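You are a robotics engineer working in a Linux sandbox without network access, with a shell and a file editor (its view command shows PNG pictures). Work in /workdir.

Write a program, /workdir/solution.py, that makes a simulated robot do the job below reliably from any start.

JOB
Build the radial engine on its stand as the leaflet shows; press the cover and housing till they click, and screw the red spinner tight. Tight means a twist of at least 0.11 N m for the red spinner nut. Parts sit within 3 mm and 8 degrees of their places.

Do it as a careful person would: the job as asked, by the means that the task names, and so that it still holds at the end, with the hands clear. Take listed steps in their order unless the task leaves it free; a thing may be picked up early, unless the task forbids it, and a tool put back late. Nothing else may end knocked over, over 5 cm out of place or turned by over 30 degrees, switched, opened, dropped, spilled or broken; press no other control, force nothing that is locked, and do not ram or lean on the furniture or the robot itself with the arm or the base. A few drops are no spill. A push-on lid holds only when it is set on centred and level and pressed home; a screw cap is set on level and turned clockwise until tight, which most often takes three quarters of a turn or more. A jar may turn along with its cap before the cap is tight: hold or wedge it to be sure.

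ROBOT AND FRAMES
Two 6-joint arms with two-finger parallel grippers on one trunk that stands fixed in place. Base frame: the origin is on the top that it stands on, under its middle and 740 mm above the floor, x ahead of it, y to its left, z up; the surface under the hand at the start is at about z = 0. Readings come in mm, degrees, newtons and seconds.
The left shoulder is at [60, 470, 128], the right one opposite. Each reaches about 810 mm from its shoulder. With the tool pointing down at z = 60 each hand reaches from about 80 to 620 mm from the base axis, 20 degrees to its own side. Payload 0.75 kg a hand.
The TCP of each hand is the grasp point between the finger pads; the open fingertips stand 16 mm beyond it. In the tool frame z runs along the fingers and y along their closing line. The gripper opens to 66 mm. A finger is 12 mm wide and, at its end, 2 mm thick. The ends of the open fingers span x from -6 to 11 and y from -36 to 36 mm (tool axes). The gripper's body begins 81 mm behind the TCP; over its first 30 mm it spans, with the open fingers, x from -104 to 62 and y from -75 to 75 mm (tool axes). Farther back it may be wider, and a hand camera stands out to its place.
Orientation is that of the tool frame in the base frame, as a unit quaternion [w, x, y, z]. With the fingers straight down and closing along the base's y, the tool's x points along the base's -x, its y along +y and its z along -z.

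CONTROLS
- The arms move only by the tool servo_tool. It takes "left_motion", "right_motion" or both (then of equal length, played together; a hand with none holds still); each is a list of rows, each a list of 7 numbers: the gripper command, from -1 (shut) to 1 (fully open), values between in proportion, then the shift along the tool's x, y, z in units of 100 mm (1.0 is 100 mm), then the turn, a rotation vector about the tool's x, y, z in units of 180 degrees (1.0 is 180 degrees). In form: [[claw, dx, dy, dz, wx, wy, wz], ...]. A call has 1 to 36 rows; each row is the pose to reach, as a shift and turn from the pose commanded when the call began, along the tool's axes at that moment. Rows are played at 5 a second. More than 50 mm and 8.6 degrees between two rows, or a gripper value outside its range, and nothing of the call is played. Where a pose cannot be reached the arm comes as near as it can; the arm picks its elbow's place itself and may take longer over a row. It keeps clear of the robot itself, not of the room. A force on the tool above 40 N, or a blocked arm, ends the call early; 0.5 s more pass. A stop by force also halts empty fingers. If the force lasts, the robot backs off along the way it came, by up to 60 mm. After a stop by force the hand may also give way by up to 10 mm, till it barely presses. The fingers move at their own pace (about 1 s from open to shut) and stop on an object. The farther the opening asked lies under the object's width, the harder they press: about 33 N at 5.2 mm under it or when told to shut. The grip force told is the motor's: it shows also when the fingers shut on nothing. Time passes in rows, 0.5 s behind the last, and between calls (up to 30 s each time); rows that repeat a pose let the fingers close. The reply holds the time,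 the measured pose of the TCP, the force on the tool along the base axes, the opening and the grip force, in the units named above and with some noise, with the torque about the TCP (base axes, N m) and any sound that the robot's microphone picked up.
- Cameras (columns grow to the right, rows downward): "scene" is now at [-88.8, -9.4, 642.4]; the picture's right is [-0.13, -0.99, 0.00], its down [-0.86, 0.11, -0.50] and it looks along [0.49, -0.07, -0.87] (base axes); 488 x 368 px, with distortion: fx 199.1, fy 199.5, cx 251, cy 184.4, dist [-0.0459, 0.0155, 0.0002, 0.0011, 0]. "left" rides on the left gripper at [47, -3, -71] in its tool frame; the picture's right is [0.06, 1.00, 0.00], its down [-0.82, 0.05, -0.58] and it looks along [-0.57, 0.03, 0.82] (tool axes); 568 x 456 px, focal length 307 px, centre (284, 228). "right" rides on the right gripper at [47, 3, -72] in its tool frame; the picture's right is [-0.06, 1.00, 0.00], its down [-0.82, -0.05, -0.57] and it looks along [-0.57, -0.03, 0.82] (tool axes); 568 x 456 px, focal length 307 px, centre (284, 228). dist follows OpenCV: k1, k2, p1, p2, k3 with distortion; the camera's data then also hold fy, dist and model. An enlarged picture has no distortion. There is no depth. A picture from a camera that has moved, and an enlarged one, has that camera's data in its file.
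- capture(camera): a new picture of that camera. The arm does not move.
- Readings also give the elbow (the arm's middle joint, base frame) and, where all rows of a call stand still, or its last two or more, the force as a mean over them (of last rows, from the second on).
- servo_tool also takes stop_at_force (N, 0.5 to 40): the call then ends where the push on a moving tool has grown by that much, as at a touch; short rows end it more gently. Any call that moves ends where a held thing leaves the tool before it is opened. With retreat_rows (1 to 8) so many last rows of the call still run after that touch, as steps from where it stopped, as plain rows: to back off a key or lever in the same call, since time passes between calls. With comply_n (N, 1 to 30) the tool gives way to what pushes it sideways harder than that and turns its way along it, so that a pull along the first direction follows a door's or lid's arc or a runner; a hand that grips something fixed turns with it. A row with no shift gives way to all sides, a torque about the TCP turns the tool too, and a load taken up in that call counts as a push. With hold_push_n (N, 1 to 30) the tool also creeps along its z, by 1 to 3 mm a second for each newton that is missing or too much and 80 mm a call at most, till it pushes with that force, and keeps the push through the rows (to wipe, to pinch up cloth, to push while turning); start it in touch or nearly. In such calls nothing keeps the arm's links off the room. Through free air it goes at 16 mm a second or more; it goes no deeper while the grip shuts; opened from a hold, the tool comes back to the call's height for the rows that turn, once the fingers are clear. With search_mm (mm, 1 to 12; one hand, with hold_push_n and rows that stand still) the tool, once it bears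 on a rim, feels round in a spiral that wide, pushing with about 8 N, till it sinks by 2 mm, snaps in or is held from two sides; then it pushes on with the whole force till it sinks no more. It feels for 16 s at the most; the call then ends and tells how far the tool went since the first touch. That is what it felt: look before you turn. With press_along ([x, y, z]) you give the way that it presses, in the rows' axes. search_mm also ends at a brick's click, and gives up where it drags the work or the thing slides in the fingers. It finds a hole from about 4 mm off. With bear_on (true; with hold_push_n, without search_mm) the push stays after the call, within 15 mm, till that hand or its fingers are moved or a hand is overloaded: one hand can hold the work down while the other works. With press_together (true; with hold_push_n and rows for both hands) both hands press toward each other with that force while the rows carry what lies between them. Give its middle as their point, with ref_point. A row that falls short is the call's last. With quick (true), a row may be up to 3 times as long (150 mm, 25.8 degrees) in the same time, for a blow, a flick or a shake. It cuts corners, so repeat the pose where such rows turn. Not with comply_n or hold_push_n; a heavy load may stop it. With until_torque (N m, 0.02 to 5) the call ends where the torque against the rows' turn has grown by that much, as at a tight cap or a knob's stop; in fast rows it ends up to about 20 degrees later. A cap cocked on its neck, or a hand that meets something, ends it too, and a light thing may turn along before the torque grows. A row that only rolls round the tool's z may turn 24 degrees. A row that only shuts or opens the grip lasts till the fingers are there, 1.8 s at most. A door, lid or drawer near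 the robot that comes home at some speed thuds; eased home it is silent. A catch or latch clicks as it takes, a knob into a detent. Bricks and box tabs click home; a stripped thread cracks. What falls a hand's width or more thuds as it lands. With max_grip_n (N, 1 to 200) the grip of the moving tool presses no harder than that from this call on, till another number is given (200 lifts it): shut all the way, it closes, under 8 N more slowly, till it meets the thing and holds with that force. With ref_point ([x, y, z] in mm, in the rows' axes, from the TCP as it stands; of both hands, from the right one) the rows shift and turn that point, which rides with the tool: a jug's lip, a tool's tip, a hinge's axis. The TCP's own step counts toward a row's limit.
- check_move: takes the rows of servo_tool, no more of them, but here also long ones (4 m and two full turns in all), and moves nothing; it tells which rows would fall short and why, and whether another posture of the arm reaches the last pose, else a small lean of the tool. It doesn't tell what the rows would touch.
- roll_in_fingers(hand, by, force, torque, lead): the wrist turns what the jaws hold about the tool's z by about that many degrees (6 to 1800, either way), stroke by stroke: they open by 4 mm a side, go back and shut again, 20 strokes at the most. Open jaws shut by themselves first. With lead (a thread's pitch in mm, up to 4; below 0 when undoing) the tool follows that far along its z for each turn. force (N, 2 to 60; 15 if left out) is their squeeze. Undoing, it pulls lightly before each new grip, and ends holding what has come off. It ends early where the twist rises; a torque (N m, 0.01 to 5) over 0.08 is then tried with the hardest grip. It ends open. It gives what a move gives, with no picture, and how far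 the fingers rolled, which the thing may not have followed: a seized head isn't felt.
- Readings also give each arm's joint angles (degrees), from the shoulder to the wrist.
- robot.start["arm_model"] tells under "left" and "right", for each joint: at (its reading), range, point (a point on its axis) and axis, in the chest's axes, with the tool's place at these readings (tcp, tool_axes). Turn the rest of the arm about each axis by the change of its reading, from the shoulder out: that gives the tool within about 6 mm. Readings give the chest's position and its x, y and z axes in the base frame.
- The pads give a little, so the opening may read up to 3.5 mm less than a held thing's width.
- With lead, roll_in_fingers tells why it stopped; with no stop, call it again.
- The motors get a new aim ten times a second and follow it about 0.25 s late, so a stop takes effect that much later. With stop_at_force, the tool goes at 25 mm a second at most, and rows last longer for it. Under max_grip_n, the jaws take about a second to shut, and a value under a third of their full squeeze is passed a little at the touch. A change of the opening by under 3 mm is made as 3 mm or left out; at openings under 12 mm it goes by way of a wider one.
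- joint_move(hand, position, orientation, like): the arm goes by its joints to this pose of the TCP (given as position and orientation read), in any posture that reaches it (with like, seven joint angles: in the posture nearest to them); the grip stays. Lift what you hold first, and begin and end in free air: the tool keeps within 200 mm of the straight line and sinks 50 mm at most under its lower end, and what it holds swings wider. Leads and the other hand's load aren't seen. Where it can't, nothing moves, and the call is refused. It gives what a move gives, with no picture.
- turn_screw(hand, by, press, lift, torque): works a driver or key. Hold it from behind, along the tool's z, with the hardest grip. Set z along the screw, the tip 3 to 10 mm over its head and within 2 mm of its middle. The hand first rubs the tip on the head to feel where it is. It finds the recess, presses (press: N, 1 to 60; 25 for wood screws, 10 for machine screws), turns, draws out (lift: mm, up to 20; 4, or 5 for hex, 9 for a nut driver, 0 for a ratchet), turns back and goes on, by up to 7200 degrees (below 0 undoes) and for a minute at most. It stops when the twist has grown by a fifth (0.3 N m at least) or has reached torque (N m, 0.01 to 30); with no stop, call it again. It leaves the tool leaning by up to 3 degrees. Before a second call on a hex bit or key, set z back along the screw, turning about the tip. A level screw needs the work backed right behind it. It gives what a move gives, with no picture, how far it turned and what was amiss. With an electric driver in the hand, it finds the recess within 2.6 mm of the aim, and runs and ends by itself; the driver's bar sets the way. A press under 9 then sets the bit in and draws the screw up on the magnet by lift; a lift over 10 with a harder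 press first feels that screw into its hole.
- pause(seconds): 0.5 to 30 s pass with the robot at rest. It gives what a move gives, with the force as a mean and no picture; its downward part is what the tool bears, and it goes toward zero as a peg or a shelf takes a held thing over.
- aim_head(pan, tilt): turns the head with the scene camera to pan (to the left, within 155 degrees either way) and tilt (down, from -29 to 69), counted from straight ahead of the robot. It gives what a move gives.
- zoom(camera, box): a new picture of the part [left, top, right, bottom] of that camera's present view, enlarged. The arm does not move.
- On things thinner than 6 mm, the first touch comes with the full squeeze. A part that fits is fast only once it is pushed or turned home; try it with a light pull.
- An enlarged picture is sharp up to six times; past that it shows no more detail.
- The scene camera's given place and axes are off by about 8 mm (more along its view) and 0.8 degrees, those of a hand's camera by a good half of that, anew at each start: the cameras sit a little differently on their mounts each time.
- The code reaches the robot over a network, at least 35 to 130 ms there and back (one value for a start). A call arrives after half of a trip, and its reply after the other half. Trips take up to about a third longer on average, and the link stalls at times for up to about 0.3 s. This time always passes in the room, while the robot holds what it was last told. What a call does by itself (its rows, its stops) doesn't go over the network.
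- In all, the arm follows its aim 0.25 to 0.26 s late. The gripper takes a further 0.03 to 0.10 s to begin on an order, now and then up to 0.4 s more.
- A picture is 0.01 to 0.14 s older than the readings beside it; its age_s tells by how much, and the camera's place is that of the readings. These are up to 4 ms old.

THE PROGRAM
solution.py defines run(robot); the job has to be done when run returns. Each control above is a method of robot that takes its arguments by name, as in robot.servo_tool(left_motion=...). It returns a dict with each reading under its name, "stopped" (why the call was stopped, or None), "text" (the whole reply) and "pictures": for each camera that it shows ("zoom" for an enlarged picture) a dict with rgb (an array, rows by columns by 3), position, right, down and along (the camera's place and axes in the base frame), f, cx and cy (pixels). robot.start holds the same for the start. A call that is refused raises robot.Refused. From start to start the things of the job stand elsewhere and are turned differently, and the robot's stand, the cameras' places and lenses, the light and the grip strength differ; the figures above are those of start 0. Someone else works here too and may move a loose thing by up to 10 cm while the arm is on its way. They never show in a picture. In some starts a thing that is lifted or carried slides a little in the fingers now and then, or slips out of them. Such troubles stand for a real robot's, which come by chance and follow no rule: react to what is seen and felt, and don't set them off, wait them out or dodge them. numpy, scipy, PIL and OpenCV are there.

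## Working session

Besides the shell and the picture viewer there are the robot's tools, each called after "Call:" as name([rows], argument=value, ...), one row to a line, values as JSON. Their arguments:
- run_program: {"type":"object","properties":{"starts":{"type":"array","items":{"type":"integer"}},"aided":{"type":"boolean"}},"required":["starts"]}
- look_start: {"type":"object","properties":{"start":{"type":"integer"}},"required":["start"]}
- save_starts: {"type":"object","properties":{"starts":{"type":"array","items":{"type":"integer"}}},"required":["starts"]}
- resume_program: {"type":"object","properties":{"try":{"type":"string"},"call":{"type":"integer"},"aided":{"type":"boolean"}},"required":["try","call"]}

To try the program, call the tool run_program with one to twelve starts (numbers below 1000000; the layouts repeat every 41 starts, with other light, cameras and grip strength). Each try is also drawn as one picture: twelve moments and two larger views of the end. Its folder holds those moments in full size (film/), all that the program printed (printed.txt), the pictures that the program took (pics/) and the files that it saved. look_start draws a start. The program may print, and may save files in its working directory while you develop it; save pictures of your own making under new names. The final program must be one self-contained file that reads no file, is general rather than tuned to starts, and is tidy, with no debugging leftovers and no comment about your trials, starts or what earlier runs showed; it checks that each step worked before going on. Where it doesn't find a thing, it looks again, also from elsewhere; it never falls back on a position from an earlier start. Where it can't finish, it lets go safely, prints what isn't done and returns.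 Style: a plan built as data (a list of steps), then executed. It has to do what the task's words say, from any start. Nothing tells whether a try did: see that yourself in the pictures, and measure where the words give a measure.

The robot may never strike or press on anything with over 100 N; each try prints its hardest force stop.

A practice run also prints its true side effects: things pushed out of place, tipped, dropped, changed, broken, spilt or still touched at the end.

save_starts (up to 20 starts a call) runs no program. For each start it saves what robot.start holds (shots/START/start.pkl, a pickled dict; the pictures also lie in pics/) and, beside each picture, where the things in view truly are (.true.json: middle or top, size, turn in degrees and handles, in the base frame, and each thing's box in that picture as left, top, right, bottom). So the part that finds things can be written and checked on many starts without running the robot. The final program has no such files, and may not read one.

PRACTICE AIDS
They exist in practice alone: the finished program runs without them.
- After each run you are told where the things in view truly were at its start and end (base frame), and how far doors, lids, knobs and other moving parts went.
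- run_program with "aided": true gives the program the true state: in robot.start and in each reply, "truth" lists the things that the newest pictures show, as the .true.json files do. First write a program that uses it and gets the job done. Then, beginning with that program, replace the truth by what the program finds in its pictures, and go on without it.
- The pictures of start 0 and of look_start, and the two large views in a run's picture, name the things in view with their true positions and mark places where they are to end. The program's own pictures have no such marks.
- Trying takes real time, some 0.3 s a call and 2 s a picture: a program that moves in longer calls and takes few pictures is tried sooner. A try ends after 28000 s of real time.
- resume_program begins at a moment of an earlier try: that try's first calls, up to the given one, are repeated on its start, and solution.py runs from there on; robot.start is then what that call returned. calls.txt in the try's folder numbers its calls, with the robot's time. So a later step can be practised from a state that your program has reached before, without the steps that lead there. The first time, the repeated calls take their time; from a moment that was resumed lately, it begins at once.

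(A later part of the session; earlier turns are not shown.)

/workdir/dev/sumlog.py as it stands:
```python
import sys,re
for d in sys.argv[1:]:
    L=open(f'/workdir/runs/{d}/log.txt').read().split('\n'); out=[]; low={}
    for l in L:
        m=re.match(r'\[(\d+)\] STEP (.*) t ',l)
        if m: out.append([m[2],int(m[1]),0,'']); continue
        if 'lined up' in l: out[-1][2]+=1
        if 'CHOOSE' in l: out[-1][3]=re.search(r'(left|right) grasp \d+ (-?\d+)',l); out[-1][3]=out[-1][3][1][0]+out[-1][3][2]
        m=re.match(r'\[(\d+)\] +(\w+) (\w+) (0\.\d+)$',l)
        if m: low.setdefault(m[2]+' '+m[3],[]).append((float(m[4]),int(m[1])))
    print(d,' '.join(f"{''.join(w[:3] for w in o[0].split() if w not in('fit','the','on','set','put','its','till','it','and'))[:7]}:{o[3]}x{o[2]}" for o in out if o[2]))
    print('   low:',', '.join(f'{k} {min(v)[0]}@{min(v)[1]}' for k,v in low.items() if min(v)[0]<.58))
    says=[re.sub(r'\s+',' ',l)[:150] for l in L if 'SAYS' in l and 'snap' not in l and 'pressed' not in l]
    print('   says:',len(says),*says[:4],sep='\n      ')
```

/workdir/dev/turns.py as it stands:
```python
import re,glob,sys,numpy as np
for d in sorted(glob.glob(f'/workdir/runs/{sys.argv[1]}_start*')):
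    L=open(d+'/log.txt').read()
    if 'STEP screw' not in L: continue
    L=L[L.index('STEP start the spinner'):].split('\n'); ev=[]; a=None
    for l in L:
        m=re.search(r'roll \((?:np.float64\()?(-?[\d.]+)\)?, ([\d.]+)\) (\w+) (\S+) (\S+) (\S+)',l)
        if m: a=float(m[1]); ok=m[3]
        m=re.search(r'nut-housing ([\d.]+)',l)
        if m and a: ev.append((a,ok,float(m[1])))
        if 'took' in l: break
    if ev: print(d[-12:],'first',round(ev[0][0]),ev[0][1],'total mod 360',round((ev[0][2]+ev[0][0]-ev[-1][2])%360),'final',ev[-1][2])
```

Call:
run_program(starts=[297,305,299,291,329,330,331,332,335,339,344,346], aided=true)

```text
start 297: the program ran to its end; ended at 1044 s after 785 calls; force stops 0; side effects: none; picture: runs/049_start297/film.png
truly, at the start (base frame, mm): finned cylinder middle [465.0, 292.0, 18.0], turned 180.0 degrees; finned cylinder middle [504.0, 421.0, 18.0], turned -43.0 degrees; finned cylinder middle [496.0, 206.0, 18.0], turned 93.0 degrees; finned cylinder middle [428.0, 383.0, 18.0], turned 139.0 degrees; finned cylinder middle [326.0, 243.0, 18.0], turned -115.0 degrees; finned cylinder middle [402.0, 180.0, 18.0], turned 74.0 degrees; finned cylinder middle [199.0, 148.0, 18.0], turned -151.0 degrees; planet gear middle [460.0, -109.0, 12.0], turned 86.0 degrees; planet gear middle [312.0, -402.0, 12.0], turned 112.0 degrees; planet gear middle [452.0, -401.0, 12.0], turned 127.0 degrees; planet gear middle [527.0, -262.0, 9.0], turned -157.0 degrees; wooden propeller middle [227.0, -374.0, 12.0], turned -107.0 degrees; crankcase cover middle [445.0, -190.0, 18.0], turned -90.0 degrees; blue gear housing middle [340.0, -239.0, 37.0], turned 86.0 degrees; red spinner nut middle [225.0,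 383.0, 21.0], turned 86.0 degrees; engine stand middle [372.0, 15.0, 40.0], turned -90.0 degrees
truly, at the end (base frame, mm): finned cylinder middle [411.0, 62.0, 58.0], turned 51.0 degrees; finned cylinder middle [359.0, 75.0, 58.0], turned 102.0 degrees; finned cylinder middle [410.0, -35.0, 58.0], turned -52.0 degrees; finned cylinder middle [315.0, -12.0, 58.0], turned -156.0 degrees; finned cylinder middle [357.0, -46.0, 58.0], turned -104.0 degrees; finned cylinder middle [316.0, 41.0, 58.0], turned 153.0 degrees; finned cylinder middle [433.0, 13.0, 58.0], turned 0.0 degrees; wooden propeller middle [372.0, 14.0, 127.0], turned 86.0 degrees; crankcase cover middle [371.0, 14.0, 80.0], turned -3.0 degrees; blue gear housing middle [371.0, 14.0, 110.0], turned 131.0 degrees; red spinner nut middle [371.0, 14.0, 150.0], turned -118.0 degrees; grass pack middle [241.0, -655.0, 12.0], turned -91.0 degrees; putty pack middle [309.0, -655.0, 14.0], turned -90.0 degrees; pigment set middle [171.0, -668.0, 17.0], turned -92.0 degrees; red tray middle [300.0, 665.0, 14.0], turned -90.0 degrees; address label middle [330.0, -810.0, 75.0], turned -90.0 degrees
[764] The spinner took 0.13 N m.
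[785] The engine is built.
[785] end t 1043.8 real 2213

start 305: the program ran to its end; ended at 1187 s after 915 calls; force stops 0; side effects: none; picture: runs/049_start305/film.png
truly, at the start (base frame, mm): finned cylinder middle [520.0, 266.0, 17.0], turned -47.0 degrees; finned cylinder middle [512.0, 425.0, 18.0], turned 87.0 degrees; finned cylinder middle [487.0, -11.0, 18.0], turned -79.0 degrees; finned cylinder middle [398.0, 275.0, 18.0], turned -29.0 degrees; finned cylinder middle [443.0, 354.0, 18.0], turned 43.0 degrees; finned cylinder middle [417.0, 209.0, 18.0], turned -14.0 degrees; finned cylinder middle [218.0, 399.0, 18.0], turned 129.0 degrees; planet gear middle [363.0, -98.0, 12.0], turned 86.0 degrees; planet gear middle [527.0, -275.0, 9.0], turned -155.0 degrees; planet gear middle [371.0, -392.0, 12.0], turned -100.0 degrees; planet gear middle [526.0, -376.0, 10.0], turned 24.0 degrees; wooden propeller middle [247.0, -334.0, 12.0], turned 71.0 degrees; crankcase cover middle [440.0, -204.0, 18.0], turned 13.0 degrees; blue gear housing middle [445.0, -320.0, 37.0], turned -90.0 degrees; red spinner nut middle [253.0, 14.0, 21.0], turned 19.0 degrees; engine stand middle [372.0, 15.0, 40.0], turned -90.0 degrees
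truly, at the end (base frame, mm): finned cylinder middle [357.0, -45.0, 58.0], turned -103.0 degrees; finned cylinder middle [410.0, -33.0, 58.0], turned -52.0 degrees; finned cylinder middle [411.0, 64.0, 58.0], turned 51.0 degrees; finned cylinder middle [316.0, 43.0, 58.0], turned 154.0 degrees; finned cylinder middle [358.0, 76.0, 58.0], turned 103.0 degrees; finned cylinder middle [316.0, -11.0, 58.0], turned -155.0 degrees; wooden propeller middle [371.0, 16.0, 127.0], turned 92.0 degrees; crankcase cover middle [371.0, 16.0, 80.0], turned 88.0 degrees; blue gear housing middle [371.0, 16.0, 110.0], turned -72.0 degrees; red spinner nut middle [371.0, 16.0, 150.0], turned -164.0 degrees; putty pack middle [309.0, -655.0, 14.0], turned -90.0 degrees; grass pack middle [241.0, -655.0, 12.0], turned -91.0 degrees; red tray middle [300.0, 665.0, 14.0], turned -90.0 degrees; pigment set middle [171.0, -668.0, 17.0], turned -92.0 degrees; address label middle [330.0, -810.0, 75.0], turned -90.0 degrees; wheel set middle [100.0, -668.0, 15.0], turned -90.0 degrees
[562] Trouble: the gear does not find its way in.
[562] failed: fit gear 4
[573] put down gear [238.46 103.98   5.     0.     0.    38.81]
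[878] The spinner took 0.30 N m.
[915] The engine is built.
[915] end t 1187.2 real 2385

start 299: the program ran to its end; ended at 1030 s after 800 calls; force stops 0; side effects: none; picture: runs/049_start299/film.png
truly, at the start (base frame, mm): finned cylinder middle [442.0, 267.0, 18.0], turned -16.0 degrees; finned cylinder middle [504.0, 378.0, 18.0], turned -173.0 degrees; finned cylinder middle [457.0, 159.0, 18.0], turned -60.0 degrees; finned cylinder middle [324.0, 457.0, 13.0], turned 2.0 degrees; finned cylinder middle [404.0, 331.0, 18.0], turned 18.0 degrees; finned cylinder middle [330.0, 212.0, 18.0], turned -136.0 degrees; finned cylinder middle [243.0, 91.0, 18.0], turned -103.0 degrees; planet gear middle [317.0, -118.0, 12.0], turned 44.0 degrees; planet gear middle [360.0, -378.0, 12.0], turned 38.0 degrees; planet gear middle [415.0, -422.0, 9.0], turned 69.0 degrees; planet gear middle [417.0, -382.0, 12.0], turned -83.0 degrees; wooden propeller middle [197.0, -255.0, 12.0], turned -116.0 degrees; crankcase cover middle [463.0, -149.0, 18.0], turned 78.0 degrees; blue gear housing middle [429.0, -272.0, 37.0], turned -104.0 degrees; red spinner nut middle [230.0, -59.0, 21.0], turned 25.0 degrees; engine stand middle [372.0, 15.0, 40.0], turned -90.0 degrees
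truly, at the end (base frame, mm): finned cylinder middle [434.0, 16.0, 58.0], turned 0.0 degrees; finned cylinder middle [316.0, 43.0, 58.0], turned 154.0 degrees; finned cylinder middle [410.0, -32.0, 58.0], turned -52.0 degrees; finned cylinder middle [358.0, 76.0, 58.0], turned 103.0 degrees; finned cylinder middle [410.0, 64.0, 58.0], turned 51.0 degrees; finned cylinder middle [358.0, -45.0, 58.0], turned -103.0 degrees; finned cylinder middle [316.0, -11.0, 58.0], turned -154.0 degrees; wooden propeller middle [372.0, 16.0, 127.0], turned -88.0 degrees; crankcase cover middle [371.0, 16.0, 80.0], turned 178.0 degrees; blue gear housing middle [371.0, 16.0, 110.0], turned -115.0 degrees; red spinner nut middle [371.0, 16.0, 150.0], turned 132.0 degrees; grass pack middle [241.0, -655.0, 12.0], turned -91.0 degrees; putty pack middle [309.0, -655.0, 14.0], turned -90.0 degrees; pigment set middle [171.0, -668.0, 17.0], turned -92.0 degrees; red tray middle [300.0, 665.0, 14.0], turned -90.0 degrees; address label middle [330.0, -810.0, 75.0], turned -90.0 degrees
[362] Trouble: the gear is not in the fingers.
[362] failed: fit gear 1
[781] The spinner took 0.17 N m.
[800] The engine is built.
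[800] end t 1030.3 real 2338

start 291: the program ran to its end; ended at 972 s after 763 calls; force stops 0; side effects: none; picture: runs/049_start291/film.png
truly, at the start (base frame, mm): finned cylinder middle [538.0, 364.0, 16.0], turned 163.0 degrees; finned cylinder middle [508.0, 436.0, 17.0], turned 108.0 degrees; finned cylinder middle [413.0, 204.0, 18.0], turned -142.0 degrees; finned cylinder middle [382.0, 363.0, 18.0], turned -166.0 degrees; finned cylinder middle [331.0, 286.0, 18.0], turned -18.0 degrees; finned cylinder middle [341.0, 172.0, 18.0], turned 73.0 degrees; finned cylinder middle [243.0, 363.0, 18.0], turned 142.0 degrees; planet gear middle [344.0, -107.0, 12.0], turned -44.0 degrees; planet gear middle [485.0, -283.0, 12.0], turned -130.0 degrees; planet gear middle [381.0, -337.0, 12.0], turned 159.0 degrees; planet gear middle [343.0, -394.0, 12.0], turned -96.0 degrees; wooden propeller middle [244.0, -371.0, 12.0], turned 84.0 degrees; crankcase cover middle [445.0, -190.0, 18.0], turned -90.0 degrees; blue gear housing middle [499.0, -369.0, 37.0], turned -123.0 degrees; red spinner nut middle [213.0, 264.0, 21.0], turned -16.0 degrees; engine stand middle [372.0, 15.0, 40.0], turned -90.0 degrees
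truly, at the end (base frame, mm): finned cylinder middle [315.0, -11.0, 58.0], turned -155.0 degrees; finned cylinder middle [410.0, -33.0, 58.0], turned -51.0 degrees; finned cylinder middle [358.0, 76.0, 58.0], turned 102.0 degrees; finned cylinder middle [316.0, 43.0, 58.0], turned 154.0 degrees; finned cylinder middle [410.0, 64.0, 58.0], turned 51.0 degrees; finned cylinder middle [357.0, -44.0, 58.0], turned -103.0 degrees; wooden propeller middle [371.0, 16.0, 127.0], turned 91.0 degrees; crankcase cover middle [371.0, 16.0, 80.0], turned -3.0 degrees; blue gear housing middle [371.0, 16.0, 110.0], turned 177.0 degrees; red spinner nut middle [371.0, 16.0, 150.0], turned 149.0 degrees; grass pack middle [241.0, -655.0, 12.0], turned -91.0 degrees; putty pack middle [309.0, -655.0, 14.0], turned -90.0 degrees; red tray middle [300.0, 665.0, 14.0], turned -90.0 degrees; pigment set middle [171.0, -668.0, 17.0], turned -92.0 degrees; address label middle [330.0, -810.0, 75.0], turned -90.0 degrees; wheel set middle [100.0, -668.0, 15.0], turned -90.0 degrees
[728] The spinner took 0.12 N m.
[763] The engine is built.
[763] end t 972.4 real 2148

start 329: the program ran to its end; ended at 1027 s after 768 calls; force stops 0; side effects: none; picture: runs/049_start329/film.png
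truly, at the start (base frame, mm): finned cylinder middle [472.0, 289.0, 18.0], turned 92.0 degrees; finned cylinder middle [421.0, 304.0, 18.0], turned -54.0 degrees; finned cylinder middle [491.0, 121.0, 18.0], turned 111.0 degrees; finned cylinder middle [509.0, 403.0, 17.0], turned 176.0 degrees; finned cylinder middle [390.0, 388.0, 18.0], turned 76.0 degrees; finned cylinder middle [398.0, 163.0, 18.0], turned 144.0 degrees; finned cylinder middle [198.0, 255.0, 18.0], turned -84.0 degrees; planet gear middle [363.0, -116.0, 12.0], turned -69.0 degrees; planet gear middle [410.0, -427.0, 7.0], turned -31.0 degrees; planet gear middle [484.0, -253.0, 12.0], turned 129.0 degrees; planet gear middle [368.0, -412.0, 12.0], turned -74.0 degrees; wooden propeller middle [219.0, -228.0, 12.0], turned -41.0 degrees; crankcase cover middle [464.0, -156.0, 18.0], turned 84.0 degrees; blue gear housing middle [502.0, -362.0, 37.0], turned 135.0 degrees; red spinner nut middle [219.0, 72.0, 21.0], turned -23.0 degrees; engine stand middle [372.0, 15.0, 40.0], turned -90.0 degrees
truly, at the end (base frame, mm): finned cylinder middle [410.0, -32.0, 58.0], turned -51.0 degrees; finned cylinder middle [411.0, 64.0, 58.0], turned 51.0 degrees; finned cylinder middle [358.0, 76.0, 58.0], turned 102.0 degrees; finned cylinder middle [358.0, -44.0, 58.0], turned -102.0 degrees; finned cylinder middle [316.0, -11.0, 58.0], turned -154.0 degrees; finned cylinder middle [434.0, 15.0, 58.0], turned -1.0 degrees; finned cylinder middle [316.0, 43.0, 58.0], turned 154.0 degrees; wooden propeller middle [372.0, 16.0, 127.0], turned 89.0 degrees; crankcase cover middle [372.0, 16.0, 80.0], turned 177.0 degrees; blue gear housing middle [372.0, 16.0, 110.0], turned 82.0 degrees; red spinner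 nut middle [372.0, 16.0, 150.0], turned 86.0 degrees; putty pack middle [309.0, -655.0, 14.0], turned -90.0 degrees; grass pack middle [241.0, -655.0, 12.0], turned -91.0 degrees; red tray middle [300.0, 665.0, 14.0], turned -90.0 degrees; pigment set middle [171.0, -668.0, 17.0], turned -92.0 degrees; address label middle [330.0, -810.0, 75.0], turned -90.0 degrees
[735] The spinner took 0.25 N m.
[768] The engine is built.
[768] end t 1026.7 real 2310

start 330: the program ran to its end; ended at 992 s after 761 calls; force stops 0; side effects: none; picture: runs/049_start330/film.png
truly, at the start (base frame, mm): finned cylinder middle [517.0, 390.0, 17.0], turned 165.0 degrees; finned cylinder middle [437.0, 355.0, 18.0], turned 93.0 degrees; finned cylinder middle [436.0, 231.0, 18.0], turned -16.0 degrees; finned cylinder middle [471.0, 284.0, 18.0], turned -25.0 degrees; finned cylinder middle [325.0, 306.0, 18.0], turned 59.0 degrees; finned cylinder middle [387.0, 171.0, 18.0], turned -47.0 degrees; finned cylinder middle [245.0, 377.0, 18.0], turned 38.0 degrees; planet gear middle [484.0, -105.0, 12.0], turned -162.0 degrees; planet gear middle [516.0, -236.0, 12.0], turned 149.0 degrees; wooden propeller middle [212.0, -173.0, 12.0], turned -40.0 degrees; crankcase cover middle [445.0, -190.0, 18.0], turned -90.0 degrees; blue gear housing middle [438.0, -426.0, 35.0], turned 80.0 degrees; red spinner nut middle [194.0, -5.0, 21.0], turned 106.0 degrees; engine stand middle [372.0, 15.0, 40.0], turned -90.0 degrees; cream work board middle [355.0, 15.0, 3.0], turned -90.0 degrees; radial engine leaflet middle [637.0, 93.0, 133.0], turned -90.0 degrees
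truly, at the end (base frame, mm): finned cylinder middle [411.0, 64.0, 58.0], turned 51.0 degrees; finned cylinder middle [411.0, -33.0, 58.0], turned -52.0 degrees; finned cylinder middle [358.0, -45.0, 58.0], turned -103.0 degrees; finned cylinder middle [359.0, 76.0, 58.0], turned 102.0 degrees; finned cylinder middle [316.0, -11.0, 58.0], turned -155.0 degrees; finned cylinder middle [434.0, 15.0, 58.0], turned -1.0 degrees; finned cylinder middle [317.0, 43.0, 58.0], turned 154.0 degrees; wooden propeller middle [372.0, 15.0, 127.0], turned 85.0 degrees; crankcase cover middle [372.0, 15.0, 80.0], turned -2.0 degrees; blue gear housing middle [372.0, 15.0, 110.0], turned 45.0 degrees; red spinner nut middle [372.0, 15.0, 150.0], turned -105.0 degrees; grass pack middle [241.0, -655.0, 12.0], turned -91.0 degrees; putty pack middle [309.0, -655.0, 14.0], turned -90.0 degrees; red tray middle [300.0, 665.0, 14.0], turned -90.0 degrees; pigment set middle [171.0, -668.0, 17.0], turned -92.0 degrees; address label middle [330.0, -810.0, 75.0], turned -90.0 degrees
[164] Trouble: the cylinder is not in the fingers.
[164] failed: fit cylinder 4
[728] The spinner took 0.15 N m.
[761] The engine is built.
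[761] end t 991.9 real 2116

start 331: the program ran to its end; ended at 1046 s after 800 calls; force stops 0; side effects: none; picture: runs/049_start331/film.png
truly, at the start (base frame, mm): finned cylinder middle [330.0, 456.0, 16.0], turned -57.0 degrees; finned cylinder middle [462.0, 324.0, 18.0], turned -105.0 degrees; finned cylinder middle [354.0, 238.0, 18.0], turned 157.0 degrees; finned cylinder middle [473.0, 448.0, 17.0], turned 89.0 degrees; finned cylinder middle [528.0, 329.0, 16.0], turned 76.0 degrees; finned cylinder middle [342.0, 149.0, 18.0], turned -123.0 degrees; finned cylinder middle [222.0, 312.0, 18.0], turned 75.0 degrees; planet gear middle [323.0, -399.0, 12.0], turned 138.0 degrees; planet gear middle [323.0, -243.0, 12.0], turned -125.0 degrees; wooden propeller middle [176.0, -316.0, 7.0], turned -91.0 degrees; crankcase cover middle [420.0, -198.0, 18.0], turned -117.0 degrees; blue gear housing middle [427.0, -344.0, 37.0], turned -101.0 degrees; red spinner nut middle [277.0, 250.0, 21.0], turned -138.0 degrees; putty pack middle [309.0, -655.0, 14.0], turned -90.0 degrees; address label middle [330.0, -810.0, 75.0], turned -90.0 degrees; grass pack middle [241.0, -655.0, 12.0], turned -91.0 degrees
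truly, at the end (base frame, mm): finned cylinder middle [358.0, 77.0, 58.0], turned 102.0 degrees; finned cylinder middle [316.0, 43.0, 58.0], turned 154.0 degrees; finned cylinder middle [410.0, 65.0, 58.0], turned 51.0 degrees; finned cylinder middle [358.0, -44.0, 58.0], turned -103.0 degrees; finned cylinder middle [316.0, -11.0, 58.0], turned -154.0 degrees; finned cylinder middle [410.0, -33.0, 58.0], turned -52.0 degrees; finned cylinder middle [434.0, 16.0, 58.0], turned 0.0 degrees; wooden propeller middle [371.0, 15.0, 127.0], turned -93.0 degrees; crankcase cover middle [371.0, 16.0, 80.0], turned -92.0 degrees; blue gear housing middle [371.0, 16.0, 110.0], turned -49.0 degrees; red spinner nut middle [371.0, 16.0, 150.0], turned 29.0 degrees; grass pack middle [241.0, -655.0, 12.0], turned -91.0 degrees; putty pack middle [309.0, -655.0, 14.0], turned -90.0 degrees; red tray middle [300.0, 665.0, 14.0], turned -90.0 degrees; pigment set middle [171.0, -668.0, 17.0], turned -92.0 degrees; address label middle [330.0, -810.0, 75.0], turned -90.0 degrees
[767] The spinner took 0.20 N m.
[800] The engine is built.
[800] end t 1045.9 real 2231

start 332: the program ran to its end; ended at 1056 s after 788 calls; force stops 0; side effects: none; picture: runs/049_start332/film.png
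truly, at the start (base frame, mm): finned cylinder middle [538.0, 364.0, 16.0], turned 163.0 degrees; finned cylinder middle [508.0, 436.0, 17.0], turned 108.0 degrees; finned cylinder middle [413.0, 204.0, 18.0], turned -143.0 degrees; finned cylinder middle [382.0, 363.0, 18.0], turned -166.0 degrees; finned cylinder middle [331.0, 286.0, 18.0], turned -18.0 degrees; finned cylinder middle [341.0, 172.0, 18.0], turned 73.0 degrees; finned cylinder middle [243.0, 363.0, 18.0], turned 142.0 degrees; planet gear middle [344.0, -107.0, 12.0], turned -44.0 degrees; planet gear middle [485.0, -283.0, 12.0], turned -131.0 degrees; planet gear middle [381.0, -337.0, 12.0], turned 159.0 degrees; planet gear middle [343.0, -394.0, 12.0], turned -96.0 degrees; wooden propeller middle [244.0, -371.0, 12.0], turned 84.0 degrees; crankcase cover middle [445.0, -190.0, 18.0], turned -90.0 degrees; blue gear housing middle [499.0, -369.0, 37.0], turned -123.0 degrees; red spinner nut middle [213.0, 264.0, 21.0], turned -16.0 degrees; engine stand middle [372.0, 15.0, 40.0], turned -90.0 degrees
truly, at the end (base frame, mm): finned cylinder middle [316.0, -12.0, 58.0], turned -154.0 degrees; finned cylinder middle [434.0, 15.0, 58.0], turned -1.0 degrees; finned cylinder middle [411.0, -34.0, 58.0], turned -51.0 degrees; finned cylinder middle [316.0, 42.0, 58.0], turned 154.0 degrees; finned cylinder middle [358.0, 75.0, 58.0], turned 103.0 degrees; finned cylinder middle [411.0, 63.0, 58.0], turned 51.0 degrees; finned cylinder middle [358.0, -45.0, 58.0], turned -103.0 degrees; wooden propeller middle [371.0, 15.0, 127.0], turned 87.0 degrees; crankcase cover middle [372.0, 15.0, 80.0], turned -2.0 degrees; blue gear housing middle [372.0, 15.0, 110.0], turned 155.0 degrees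; red spinner nut middle [372.0, 15.0, 150.0], turned 136.0 degrees; grass pack middle [241.0, -655.0, 12.0], turned -91.0 degrees; putty pack middle [309.0, -655.0, 14.0], turned -90.0 degrees; pigment set middle [171.0, -668.0, 17.0], turned -92.0 degrees; red tray middle [300.0, 665.0, 14.0], turned -90.0 degrees; address label middle [330.0, -810.0, 75.0], turned -90.0 degrees
[755] The spinner took 0.19 N m.
[788] The engine is built.
[788] end t 1055.4 real 2192

start 335: the program ran to its end; ended at 1034 s after 811 calls; force stops 0; side effects: none; picture: runs/049_start335/film.png
truly, at the start (base frame, mm): finned cylinder middle [528.0, 323.0, 16.0], turned 54.0 degrees; finned cylinder middle [501.0, 458.0, 16.0], turned -76.0 degrees; finned cylinder middle [469.0, 151.0, 18.0], turned -33.0 degrees; finned cylinder middle [340.0, 453.0, 16.0], turned 143.0 degrees; finned cylinder middle [423.0, 361.0, 18.0], turned -174.0 degrees; finned cylinder middle [385.0, 159.0, 18.0], turned -108.0 degrees; finned cylinder middle [250.0, 144.0, 18.0], turned 150.0 degrees; planet gear middle [504.0, -48.0, 12.0], turned -136.0 degrees; planet gear middle [389.0, -260.0, 12.0], turned 6.0 degrees; planet gear middle [372.0, -344.0, 12.0], turned 52.0 degrees; planet gear middle [351.0, -398.0, 12.0], turned -172.0 degrees; wooden propeller middle [189.0, -264.0, 12.0], turned 127.0 degrees; crankcase cover middle [445.0, -190.0, 18.0], turned -90.0 degrees; blue gear housing middle [528.0, -327.0, 36.0], turned -117.0 degrees; red spinner nut middle [226.0, 263.0, 21.0], turned -26.0 degrees; engine stand middle [372.0, 15.0, 40.0], turned -90.0 degrees
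truly, at the end (base frame, mm): finned cylinder middle [315.0, -11.0, 58.0], turned -155.0 degrees; finned cylinder middle [316.0, 43.0, 58.0], turned 154.0 degrees; finned cylinder middle [357.0, -45.0, 58.0], turned -103.0 degrees; finned cylinder middle [410.0, -33.0, 58.0], turned -52.0 degrees; finned cylinder middle [433.0, 15.0, 58.0], turned -1.0 degrees; finned cylinder middle [357.0, 76.0, 58.0], turned 103.0 degrees; finned cylinder middle [410.0, 64.0, 58.0], turned 51.0 degrees; wooden propeller middle [371.0, 16.0, 127.0], turned 91.0 degrees; crankcase cover middle [371.0, 16.0, 80.0], turned -2.0 degrees; blue gear housing middle [371.0, 16.0, 110.0], turned -141.0 degrees; red spinner nut middle [371.0, 16.0, 150.0], turned 130.0 degrees; grass pack middle [241.0, -655.0, 12.0], turned -91.0 degrees; putty pack middle [309.0, -655.0, 14.0], turned -90.0 degrees; red tray middle [300.0, 665.0, 14.0], turned -90.0 degrees; pigment set middle [171.0, -668.0, 17.0], turned -92.0 degrees; address label middle [330.0, -810.0, 75.0], turned -90.0 degrees
[367] Trouble: the gear is not in the fingers.
[367] failed: fit gear 1
[772] The spinner took 0.18 N m.
[811] The engine is built.
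[811] end t 1034.3 real 2216

start 339: the program ran to its end; ended at 1175 s after 968 calls; force stops 0; side effects: none; picture: runs/049_start339/film.png
truly, at the start (base frame, mm): finned cylinder middle [517.0, 438.0, 17.0], turned -90.0 degrees; finned cylinder middle [312.0, 269.0, 18.0], turned 54.0 degrees; finned cylinder middle [327.0, 189.0, 18.0], turned -107.0 degrees; finned cylinder middle [462.0, 297.0, 18.0], turned -39.0 degrees; finned cylinder middle [454.0, 423.0, 18.0], turned 111.0 degrees; finned cylinder middle [395.0, 199.0, 18.0], turned -169.0 degrees; finned cylinder middle [236.0, 237.0, 18.0], turned 135.0 degrees; planet gear middle [326.0, -160.0, 12.0], turned -45.0 degrees; planet gear middle [519.0, -341.0, 12.0], turned 62.0 degrees; planet gear middle [339.0, -404.0, 12.0], turned 43.0 degrees; planet gear middle [532.0, -301.0, 7.0], turned -71.0 degrees; wooden propeller middle [180.0, -21.0, 10.0], turned -67.0 degrees; crankcase cover middle [439.0, -210.0, 18.0], turned 23.0 degrees; blue gear housing middle [429.0, -422.0, 36.0], turned -9.0 degrees; red spinner nut middle [236.0, 457.0, 18.0], turned -75.0 degrees; engine stand middle [372.0, 15.0, 40.0], turned -90.0 degrees
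truly, at the end (base frame, mm): finned cylinder middle [314.0, 37.0, 58.0], turned 156.0 degrees; finned cylinder middle [407.0, 63.0, 58.0], turned 55.0 degrees; finned cylinder middle [432.0, 16.0, 58.0], turned 3.0 degrees; finned cylinder middle [354.0, 72.0, 58.0], turned 106.0 degrees; finned cylinder middle [412.0, -34.0, 58.0], turned -49.0 degrees; finned cylinder middle [317.0, -18.0, 58.0], turned -151.0 degrees; finned cylinder middle [360.0, -49.0, 58.0], turned -100.0 degrees; wooden propeller middle [370.0, 12.0, 127.0], turned -90.0 degrees; crankcase cover middle [371.0, 12.0, 80.0], turned 91.0 degrees; blue gear housing middle [371.0, 12.0, 110.0], turned -43.0 degrees; red spinner nut middle [371.0, 12.0, 150.0], turned -17.0 degrees; putty pack middle [309.0, -655.0, 14.0], turned -90.0 degrees; grass pack middle [241.0, -655.0, 12.0], turned -91.0 degrees; red tray middle [300.0, 665.0, 14.0], turned -90.0 degrees; pigment set middle [171.0, -668.0, 17.0], turned -92.0 degrees; address label middle [330.0, -810.0, 75.0], turned -90.0 degrees
[274] Trouble: the cylinder is not where it was.
[274] failed: fit cylinder 6
[385] Trouble: the cylinder has turned in the fingers.
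[385] failed: fit cylinder 7
[397] put down cylinder [226.41  87.24   5.     0.     0.    41.66]
[757] Trouble: it found no way there; nothing moved.
[757] failed: start the spinner on its thread
[933] The spinner took 0.18 N m.
[968] The engine is built.
[968] end t 1174.7 real 2365

start 344: the program ran to its end; ended at 1084 s after 834 calls; force stops 0; side effects: none; picture: runs/049_start344/film.png
truly, at the start (base frame, mm): finned cylinder middle [362.0, 439.0, 18.0], turned -177.0 degrees; finned cylinder middle [493.0, 392.0, 18.0], turned -104.0 degrees; finned cylinder middle [423.0, 177.0, 18.0], turned 8.0 degrees; finned cylinder middle [475.0, 268.0, 18.0], turned 94.0 degrees; finned cylinder middle [322.0, 360.0, 18.0], turned -110.0 degrees; finned cylinder middle [347.0, 151.0, 18.0], turned -126.0 degrees; finned cylinder middle [239.0, 378.0, 18.0], turned -69.0 degrees; planet gear middle [351.0, -202.0, 12.0], turned -12.0 degrees; planet gear middle [313.0, -266.0, 12.0], turned 147.0 degrees; planet gear middle [398.0, -249.0, 12.0], turned -85.0 degrees; wooden propeller middle [186.0, -189.0, 11.0], turned -87.0 degrees; crankcase cover middle [434.0, -145.0, 18.0], turned 19.0 degrees; blue gear housing middle [440.0, -409.0, 37.0], turned 124.0 degrees; red spinner nut middle [116.0, 236.0, 16.0], turned -146.0 degrees; engine stand middle [372.0, 15.0, 40.0], turned -90.0 degrees; cream work board middle [355.0, 15.0, 3.0], turned -90.0 degrees
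truly, at the end (base frame, mm): finned cylinder middle [359.0, -45.0, 58.0], turned -103.0 degrees; finned cylinder middle [359.0, 75.0, 58.0], turned 103.0 degrees; finned cylinder middle [411.0, -34.0, 58.0], turned -52.0 degrees; finned cylinder middle [317.0, -12.0, 58.0], turned -155.0 degrees; finned cylinder middle [317.0, 42.0, 58.0], turned 154.0 degrees; finned cylinder middle [412.0, 64.0, 58.0], turned 51.0 degrees; wooden propeller middle [373.0, 15.0, 127.0], turned 88.0 degrees; crankcase cover middle [373.0, 15.0, 80.0], turned -2.0 degrees; blue gear housing middle [373.0, 15.0, 110.0], turned 161.0 degrees; red spinner nut middle [373.0, 15.0, 150.0], turned 36.0 degrees; grass pack middle [241.0, -655.0, 12.0], turned -91.0 degrees; putty pack middle [309.0, -655.0, 14.0], turned -90.0 degrees; red tray middle [300.0, 665.0, 14.0], turned -90.0 degrees; pigment set middle [171.0, -668.0, 17.0], turned -92.0 degrees; wheel set middle [100.0, -668.0, 15.0], turned -90.0 degrees; address label middle [330.0, -810.0, 75.0], turned -90.0 degrees
[330] Trouble: the cover is not in the fingers.
[330] failed: set the cover on
[811] The spinner took 0.21 N m.
[834] The engine is built.
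[834] end t 1083.6 real 2291

start 346: the program ran to its end; ended at 1107 s after 844 calls; force stops 0; side effects: none; picture: runs/049_start346/film.png
truly, at the start (base frame, mm): finned cylinder middle [520.0, 266.0, 17.0], turned -47.0 degrees; finned cylinder middle [512.0, 425.0, 18.0], turned 87.0 degrees; finned cylinder middle [487.0, -11.0, 18.0], turned -79.0 degrees; finned cylinder middle [398.0, 275.0, 18.0], turned -29.0 degrees; finned cylinder middle [443.0, 354.0, 18.0], turned 43.0 degrees; finned cylinder middle [417.0, 209.0, 18.0], turned -14.0 degrees; finned cylinder middle [218.0, 399.0, 18.0], turned 129.0 degrees; planet gear middle [363.0, -98.0, 12.0], turned 86.0 degrees; planet gear middle [527.0, -275.0, 9.0], turned -155.0 degrees; planet gear middle [371.0, -392.0, 12.0], turned -100.0 degrees; planet gear middle [526.0, -376.0, 10.0], turned 24.0 degrees; wooden propeller middle [247.0, -334.0, 12.0], turned 71.0 degrees; crankcase cover middle [440.0, -204.0, 18.0], turned 13.0 degrees; blue gear housing middle [445.0, -320.0, 37.0], turned -90.0 degrees; red spinner nut middle [253.0, 14.0, 21.0], turned 19.0 degrees; engine stand middle [372.0, 15.0, 40.0], turned -90.0 degrees
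truly, at the end (base frame, mm): finned cylinder middle [358.0, -45.0, 58.0], turned -103.0 degrees; finned cylinder middle [357.0, 76.0, 58.0], turned 103.0 degrees; finned cylinder middle [410.0, -33.0, 58.0], turned -51.0 degrees; finned cylinder middle [315.0, 42.0, 58.0], turned 154.0 degrees; finned cylinder middle [410.0, 64.0, 58.0], turned 51.0 degrees; finned cylinder middle [433.0, 16.0, 58.0], turned 0.0 degrees; finned cylinder middle [316.0, -12.0, 58.0], turned -154.0 degrees; wooden propeller middle [371.0, 15.0, 127.0], turned 88.0 degrees; crankcase cover middle [371.0, 16.0, 80.0], turned 88.0 degrees; blue gear housing middle [371.0, 16.0, 110.0], turned -48.0 degrees; red spinner nut middle [371.0, 16.0, 150.0], turned 177.0 degrees; grass pack middle [241.0, -655.0, 12.0], turned -91.0 degrees; putty pack middle [309.0, -655.0, 14.0], turned -90.0 degrees; pigment set middle [171.0, -668.0, 17.0], turned -92.0 degrees; red tray middle [300.0, 665.0, 14.0], turned -90.0 degrees; address label middle [330.0, -810.0, 75.0], turned -90.0 degrees
[823] The spinner took 0.16 N m.
[844] The engine is built.
[844] end t 1106.9 real 2264
```

```bash
cd /workdir && cp -r src src_049 && grep -c pop runs/049_*/log.txt; OMP_NUM_THREADS=1 python3 dev/turns.py 049; OMP_NUM_THREADS=1 python3 dev/sumlog.py $(ls runs | grep 049)
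```

```text
runs/049_start291/log.txt:0
runs/049_start297/log.txt:0
runs/049_start299/log.txt:0
runs/049_start305/log.txt:0
runs/049_start329/log.txt:1
runs/049_start330/log.txt:0
runs/049_start331/log.txt:0
runs/049_start332/log.txt:0
runs/049_start335/log.txt:0
runs/049_start339/log.txt:0
runs/049_start344/log.txt:0
runs/049_start346/log.txt:0
049_start291 first 20 True total mod 360 73 final 332.0
049_start297 first 20 True total mod 360 71 final 111.0
049_start299 first 20 True total mod 360 72 final 247.0
049_start305 first 20 True total mod 360 72 final 267.0
049_start329 first 20 True total mod 360 71 final 3.0
049_start330 first 20 True total mod 360 73 final 210.0
049_start331 first 20 True total mod 360 70 final 77.0
049_start332 first 20 True total mod 360 74 final 341.0
049_start335 first 20 True total mod 360 71 final 271.0
049_start339 first 20 True total mod 360 72 final 25.0
049_start344 first 20 True total mod 360 73 final 235.0
049_start346 first 20 True total mod 360 73 final 225.0
049_start291 cyl1:l0x1 cyl2:l0x1 cyl3:l0x1 cyl4:l18x1 cyl5:l18x1 cyl6:l-18x1 cyl7:l18x1 cov:r10x1 gea1:r-10x1 gea2:r-10x1 gea3:r18x1 gea4:r18x1 hou:r-10x2 pro:r-18x1 staspit:l0x1
   low: 
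   says:
      0
049_start297 cyl1:l0x1 cyl2:l0x1 cyl3:l0x1 cyl4:l-10x1 cyl5:l18x1 cyl6:l18x2 cyl7:l18x1 cov:r10x1 gea1:r-26x1 gea2:r-10x1 gea3:r18x1 gea4:r18x1 hou:r-10x3 pro:r-18x1 staspit:l0x1
   low: see_engine stand 0.54@494, see_both stand 0.56@394, see_seat cover 0.57@353
   says:
      1
      [743] servo_tool SAYS ['stopped in row 22 (left hand): the torque grew by the amount asked; the commanded pose is now the measured one']
049_start299 cyl1:l0x1 cyl2:l0x1 cyl3:l0x1 cyl4:l0x1 cyl5:l10x1 cyl6:l18x1 cyl7:l18x1 cov:r10x1 gea1:r-10x2 gea2:r-10x1 gea3:r18x1 gea4:r18x1 hou:r-10x1 pro:r-18x1 staspit:l0x1
   low: see_engine stand 0.53@523, see_both stand 0.53@523
   says:
      1
      [756] servo_tool SAYS ['stopped in row 23 (left hand): the torque grew by the amount asked; the commanded pose is now the measured one']
049_start305 cyl1:l0x2 cyl2:l0x1 cyl3:l0x1 cyl4:l0x1 cyl5:l-26x1 cyl6:l18x1 cyl7:r26x1 cov:r10x1 gea1:r-10x1 gea2:r-10x1 gea3:r18x1 gea4:r-26x10 gea4:l10x1 hou:r-10x2 pro:r-18x1 staspit:l0x1
   low: 
   says:
      3
      [857] servo_tool SAYS ['stopped in row 23 (left hand): the torque grew by the amount asked; the commanded pose is now the measured one']
      [871] servo_tool SAYS ['stopped in row 5 (left hand): the torque grew by the amount asked; the commanded pose is now the measured one']
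      [873] servo_tool SAYS ['stopped in row 3 (left hand): the torque grew by the amount asked; the commanded pose is now the measured one']
049_start329 cyl1:l0x1 cyl2:l0x1 cyl3:l0x1 cyl4:l0x1 cyl5:l18x1 cyl6:l-18x1 cyl7:l-10x1 cov:r10x1 gea1:r-10x2 gea2:r-10x1 gea3:r18x1 gea4:r18x1 hou:r-10x1 pro:r-18x1 staspit:l0x1
   low: see_engine stand 0.48@491, see_both stand 0.49@477
   says:
      2
      [637] servo_tool SAYS ['heard: pop']
      [704] servo_tool SAYS ['stopped in row 22 (left hand): the torque grew by the amount asked; the commanded pose is now the measured one']
049_start330 cyl1:l0x1 cyl2:l0x1 cyl3:l0x1 cyl4:l10x1 cyl5:l10x1 cyl6:l18x1 cyl7:l0x1 cov:r10x1 gea1:r-10x1 gea2:r-10x1 gea3:r-10x1 gea4:r18x1 hou:r-10x1 pro:r-18x1 staspit:l0x1
   low: see_engine stand 0.53@697
   says:
      0
049_start331 cyl1:l0x1 cyl2:l0x1 cyl3:l0x1 cyl4:l-10x1 cyl5:l18x1 cyl6:l18x1 cyl7:l18x1 cov:r10x1 gea1:r-10x1 gea2:r-10x1 gea3:r18x1 gea4:l0x1 hou:r-10x2 pro:r-18x1 staspit:l0x1
   low: see_engine stand 0.51@697, see_both stand 0.53@496
   says:
      1
      [746] servo_tool SAYS ['stopped in row 21 (left hand): the torque grew by the amount asked; the commanded pose is now the measured one']
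049_start332 cyl1:l0x1 cyl2:l0x1 cyl3:l0x1 cyl4:l10x1 cyl5:l18x1 cyl6:l-18x2 cyl7:l18x1 cov:r10x1 gea1:r-10x1 gea2:r-10x1 gea3:r18x1 gea4:r18x1 hou:r-10x1 pro:r-18x1 staspit:l0x1
   low: see_engine stand 0.5@700, see_both stand 0.54@257
   says:
      1
      [721] servo_tool SAYS ['stopped in row 23 (left hand): the torque grew by the amount asked; the commanded pose is now the measured one']
049_start335 cyl1:l0x1 cyl2:l0x1 cyl3:l0x1 cyl4:l-26x1 cyl5:l18x1 cyl6:l18x1 cyl7:l18x1 cov:r10x1 gea1:r-10x1 gea2:r-10x1 gea3:r18x1 gea4:r18x2 hou:r-10x1 pro:r-18x1 staspit:l0x1
   low: see_engine stand 0.53@720
   says:
      0
049_start339 cyl1:l0x1 cyl2:l0x1 cyl3:l0x3 cyl4:l0x2 cyl5:l10x2 cyl6:l18x3 cyl7:l-18x1 cyl7:r10x1 cov:r10x1 gea1:r-10x2 gea2:r0x1 gea3:r-10x1 gea4:r18x1 hou:r-10x2 pro:l-10x1 staspit:l0x1
   low: locate cylinder 0.04@274, see_engine stand 0.49@154, see_both stand 0.48@554
   says:
      1
      [910] servo_tool SAYS ['stopped in row 21 (left hand): the torque grew by the amount asked; the commanded pose is now the measured one']
049_start344 cyl1:l0x1 cyl2:l0x1 cyl3:l0x1 cyl4:l0x1 cyl5:l18x1 cyl6:l18x1 cyl7:l-18x1 cov:r10x2 gea1:r-10x1 gea2:r-10x1 gea3:r18x1 gea4:r-26x1 hou:r-10x1 pro:r-18x1 staspit:l0x1
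   low: see_both stand 0.53@287
   says:
      1
      [806] servo_tool SAYS ['stopped in row 3 (left hand): the torque grew by the amount asked; the commanded pose is now the measured one']
049_start346 cyl1:l0x1 cyl2:l0x1 cyl3:l0x1 cyl4:l0x1 cyl5:l-26x1 cyl6:l18x2 cyl7:r26x1 cov:r10x1 gea1:r-10x1 gea2:r-10x1 gea3:r-26x1 gea4:r18x2 hou:r-10x3 pro:r-18x3 staspit:l0x1
   low: see_engine stand 0.49@283, see_both stand 0.53@249
   says:
      1
      [818] servo_tool SAYS ['stopped in row 3 (left hand): the torque grew by the amount asked; the commanded pose is now the measured one']
```

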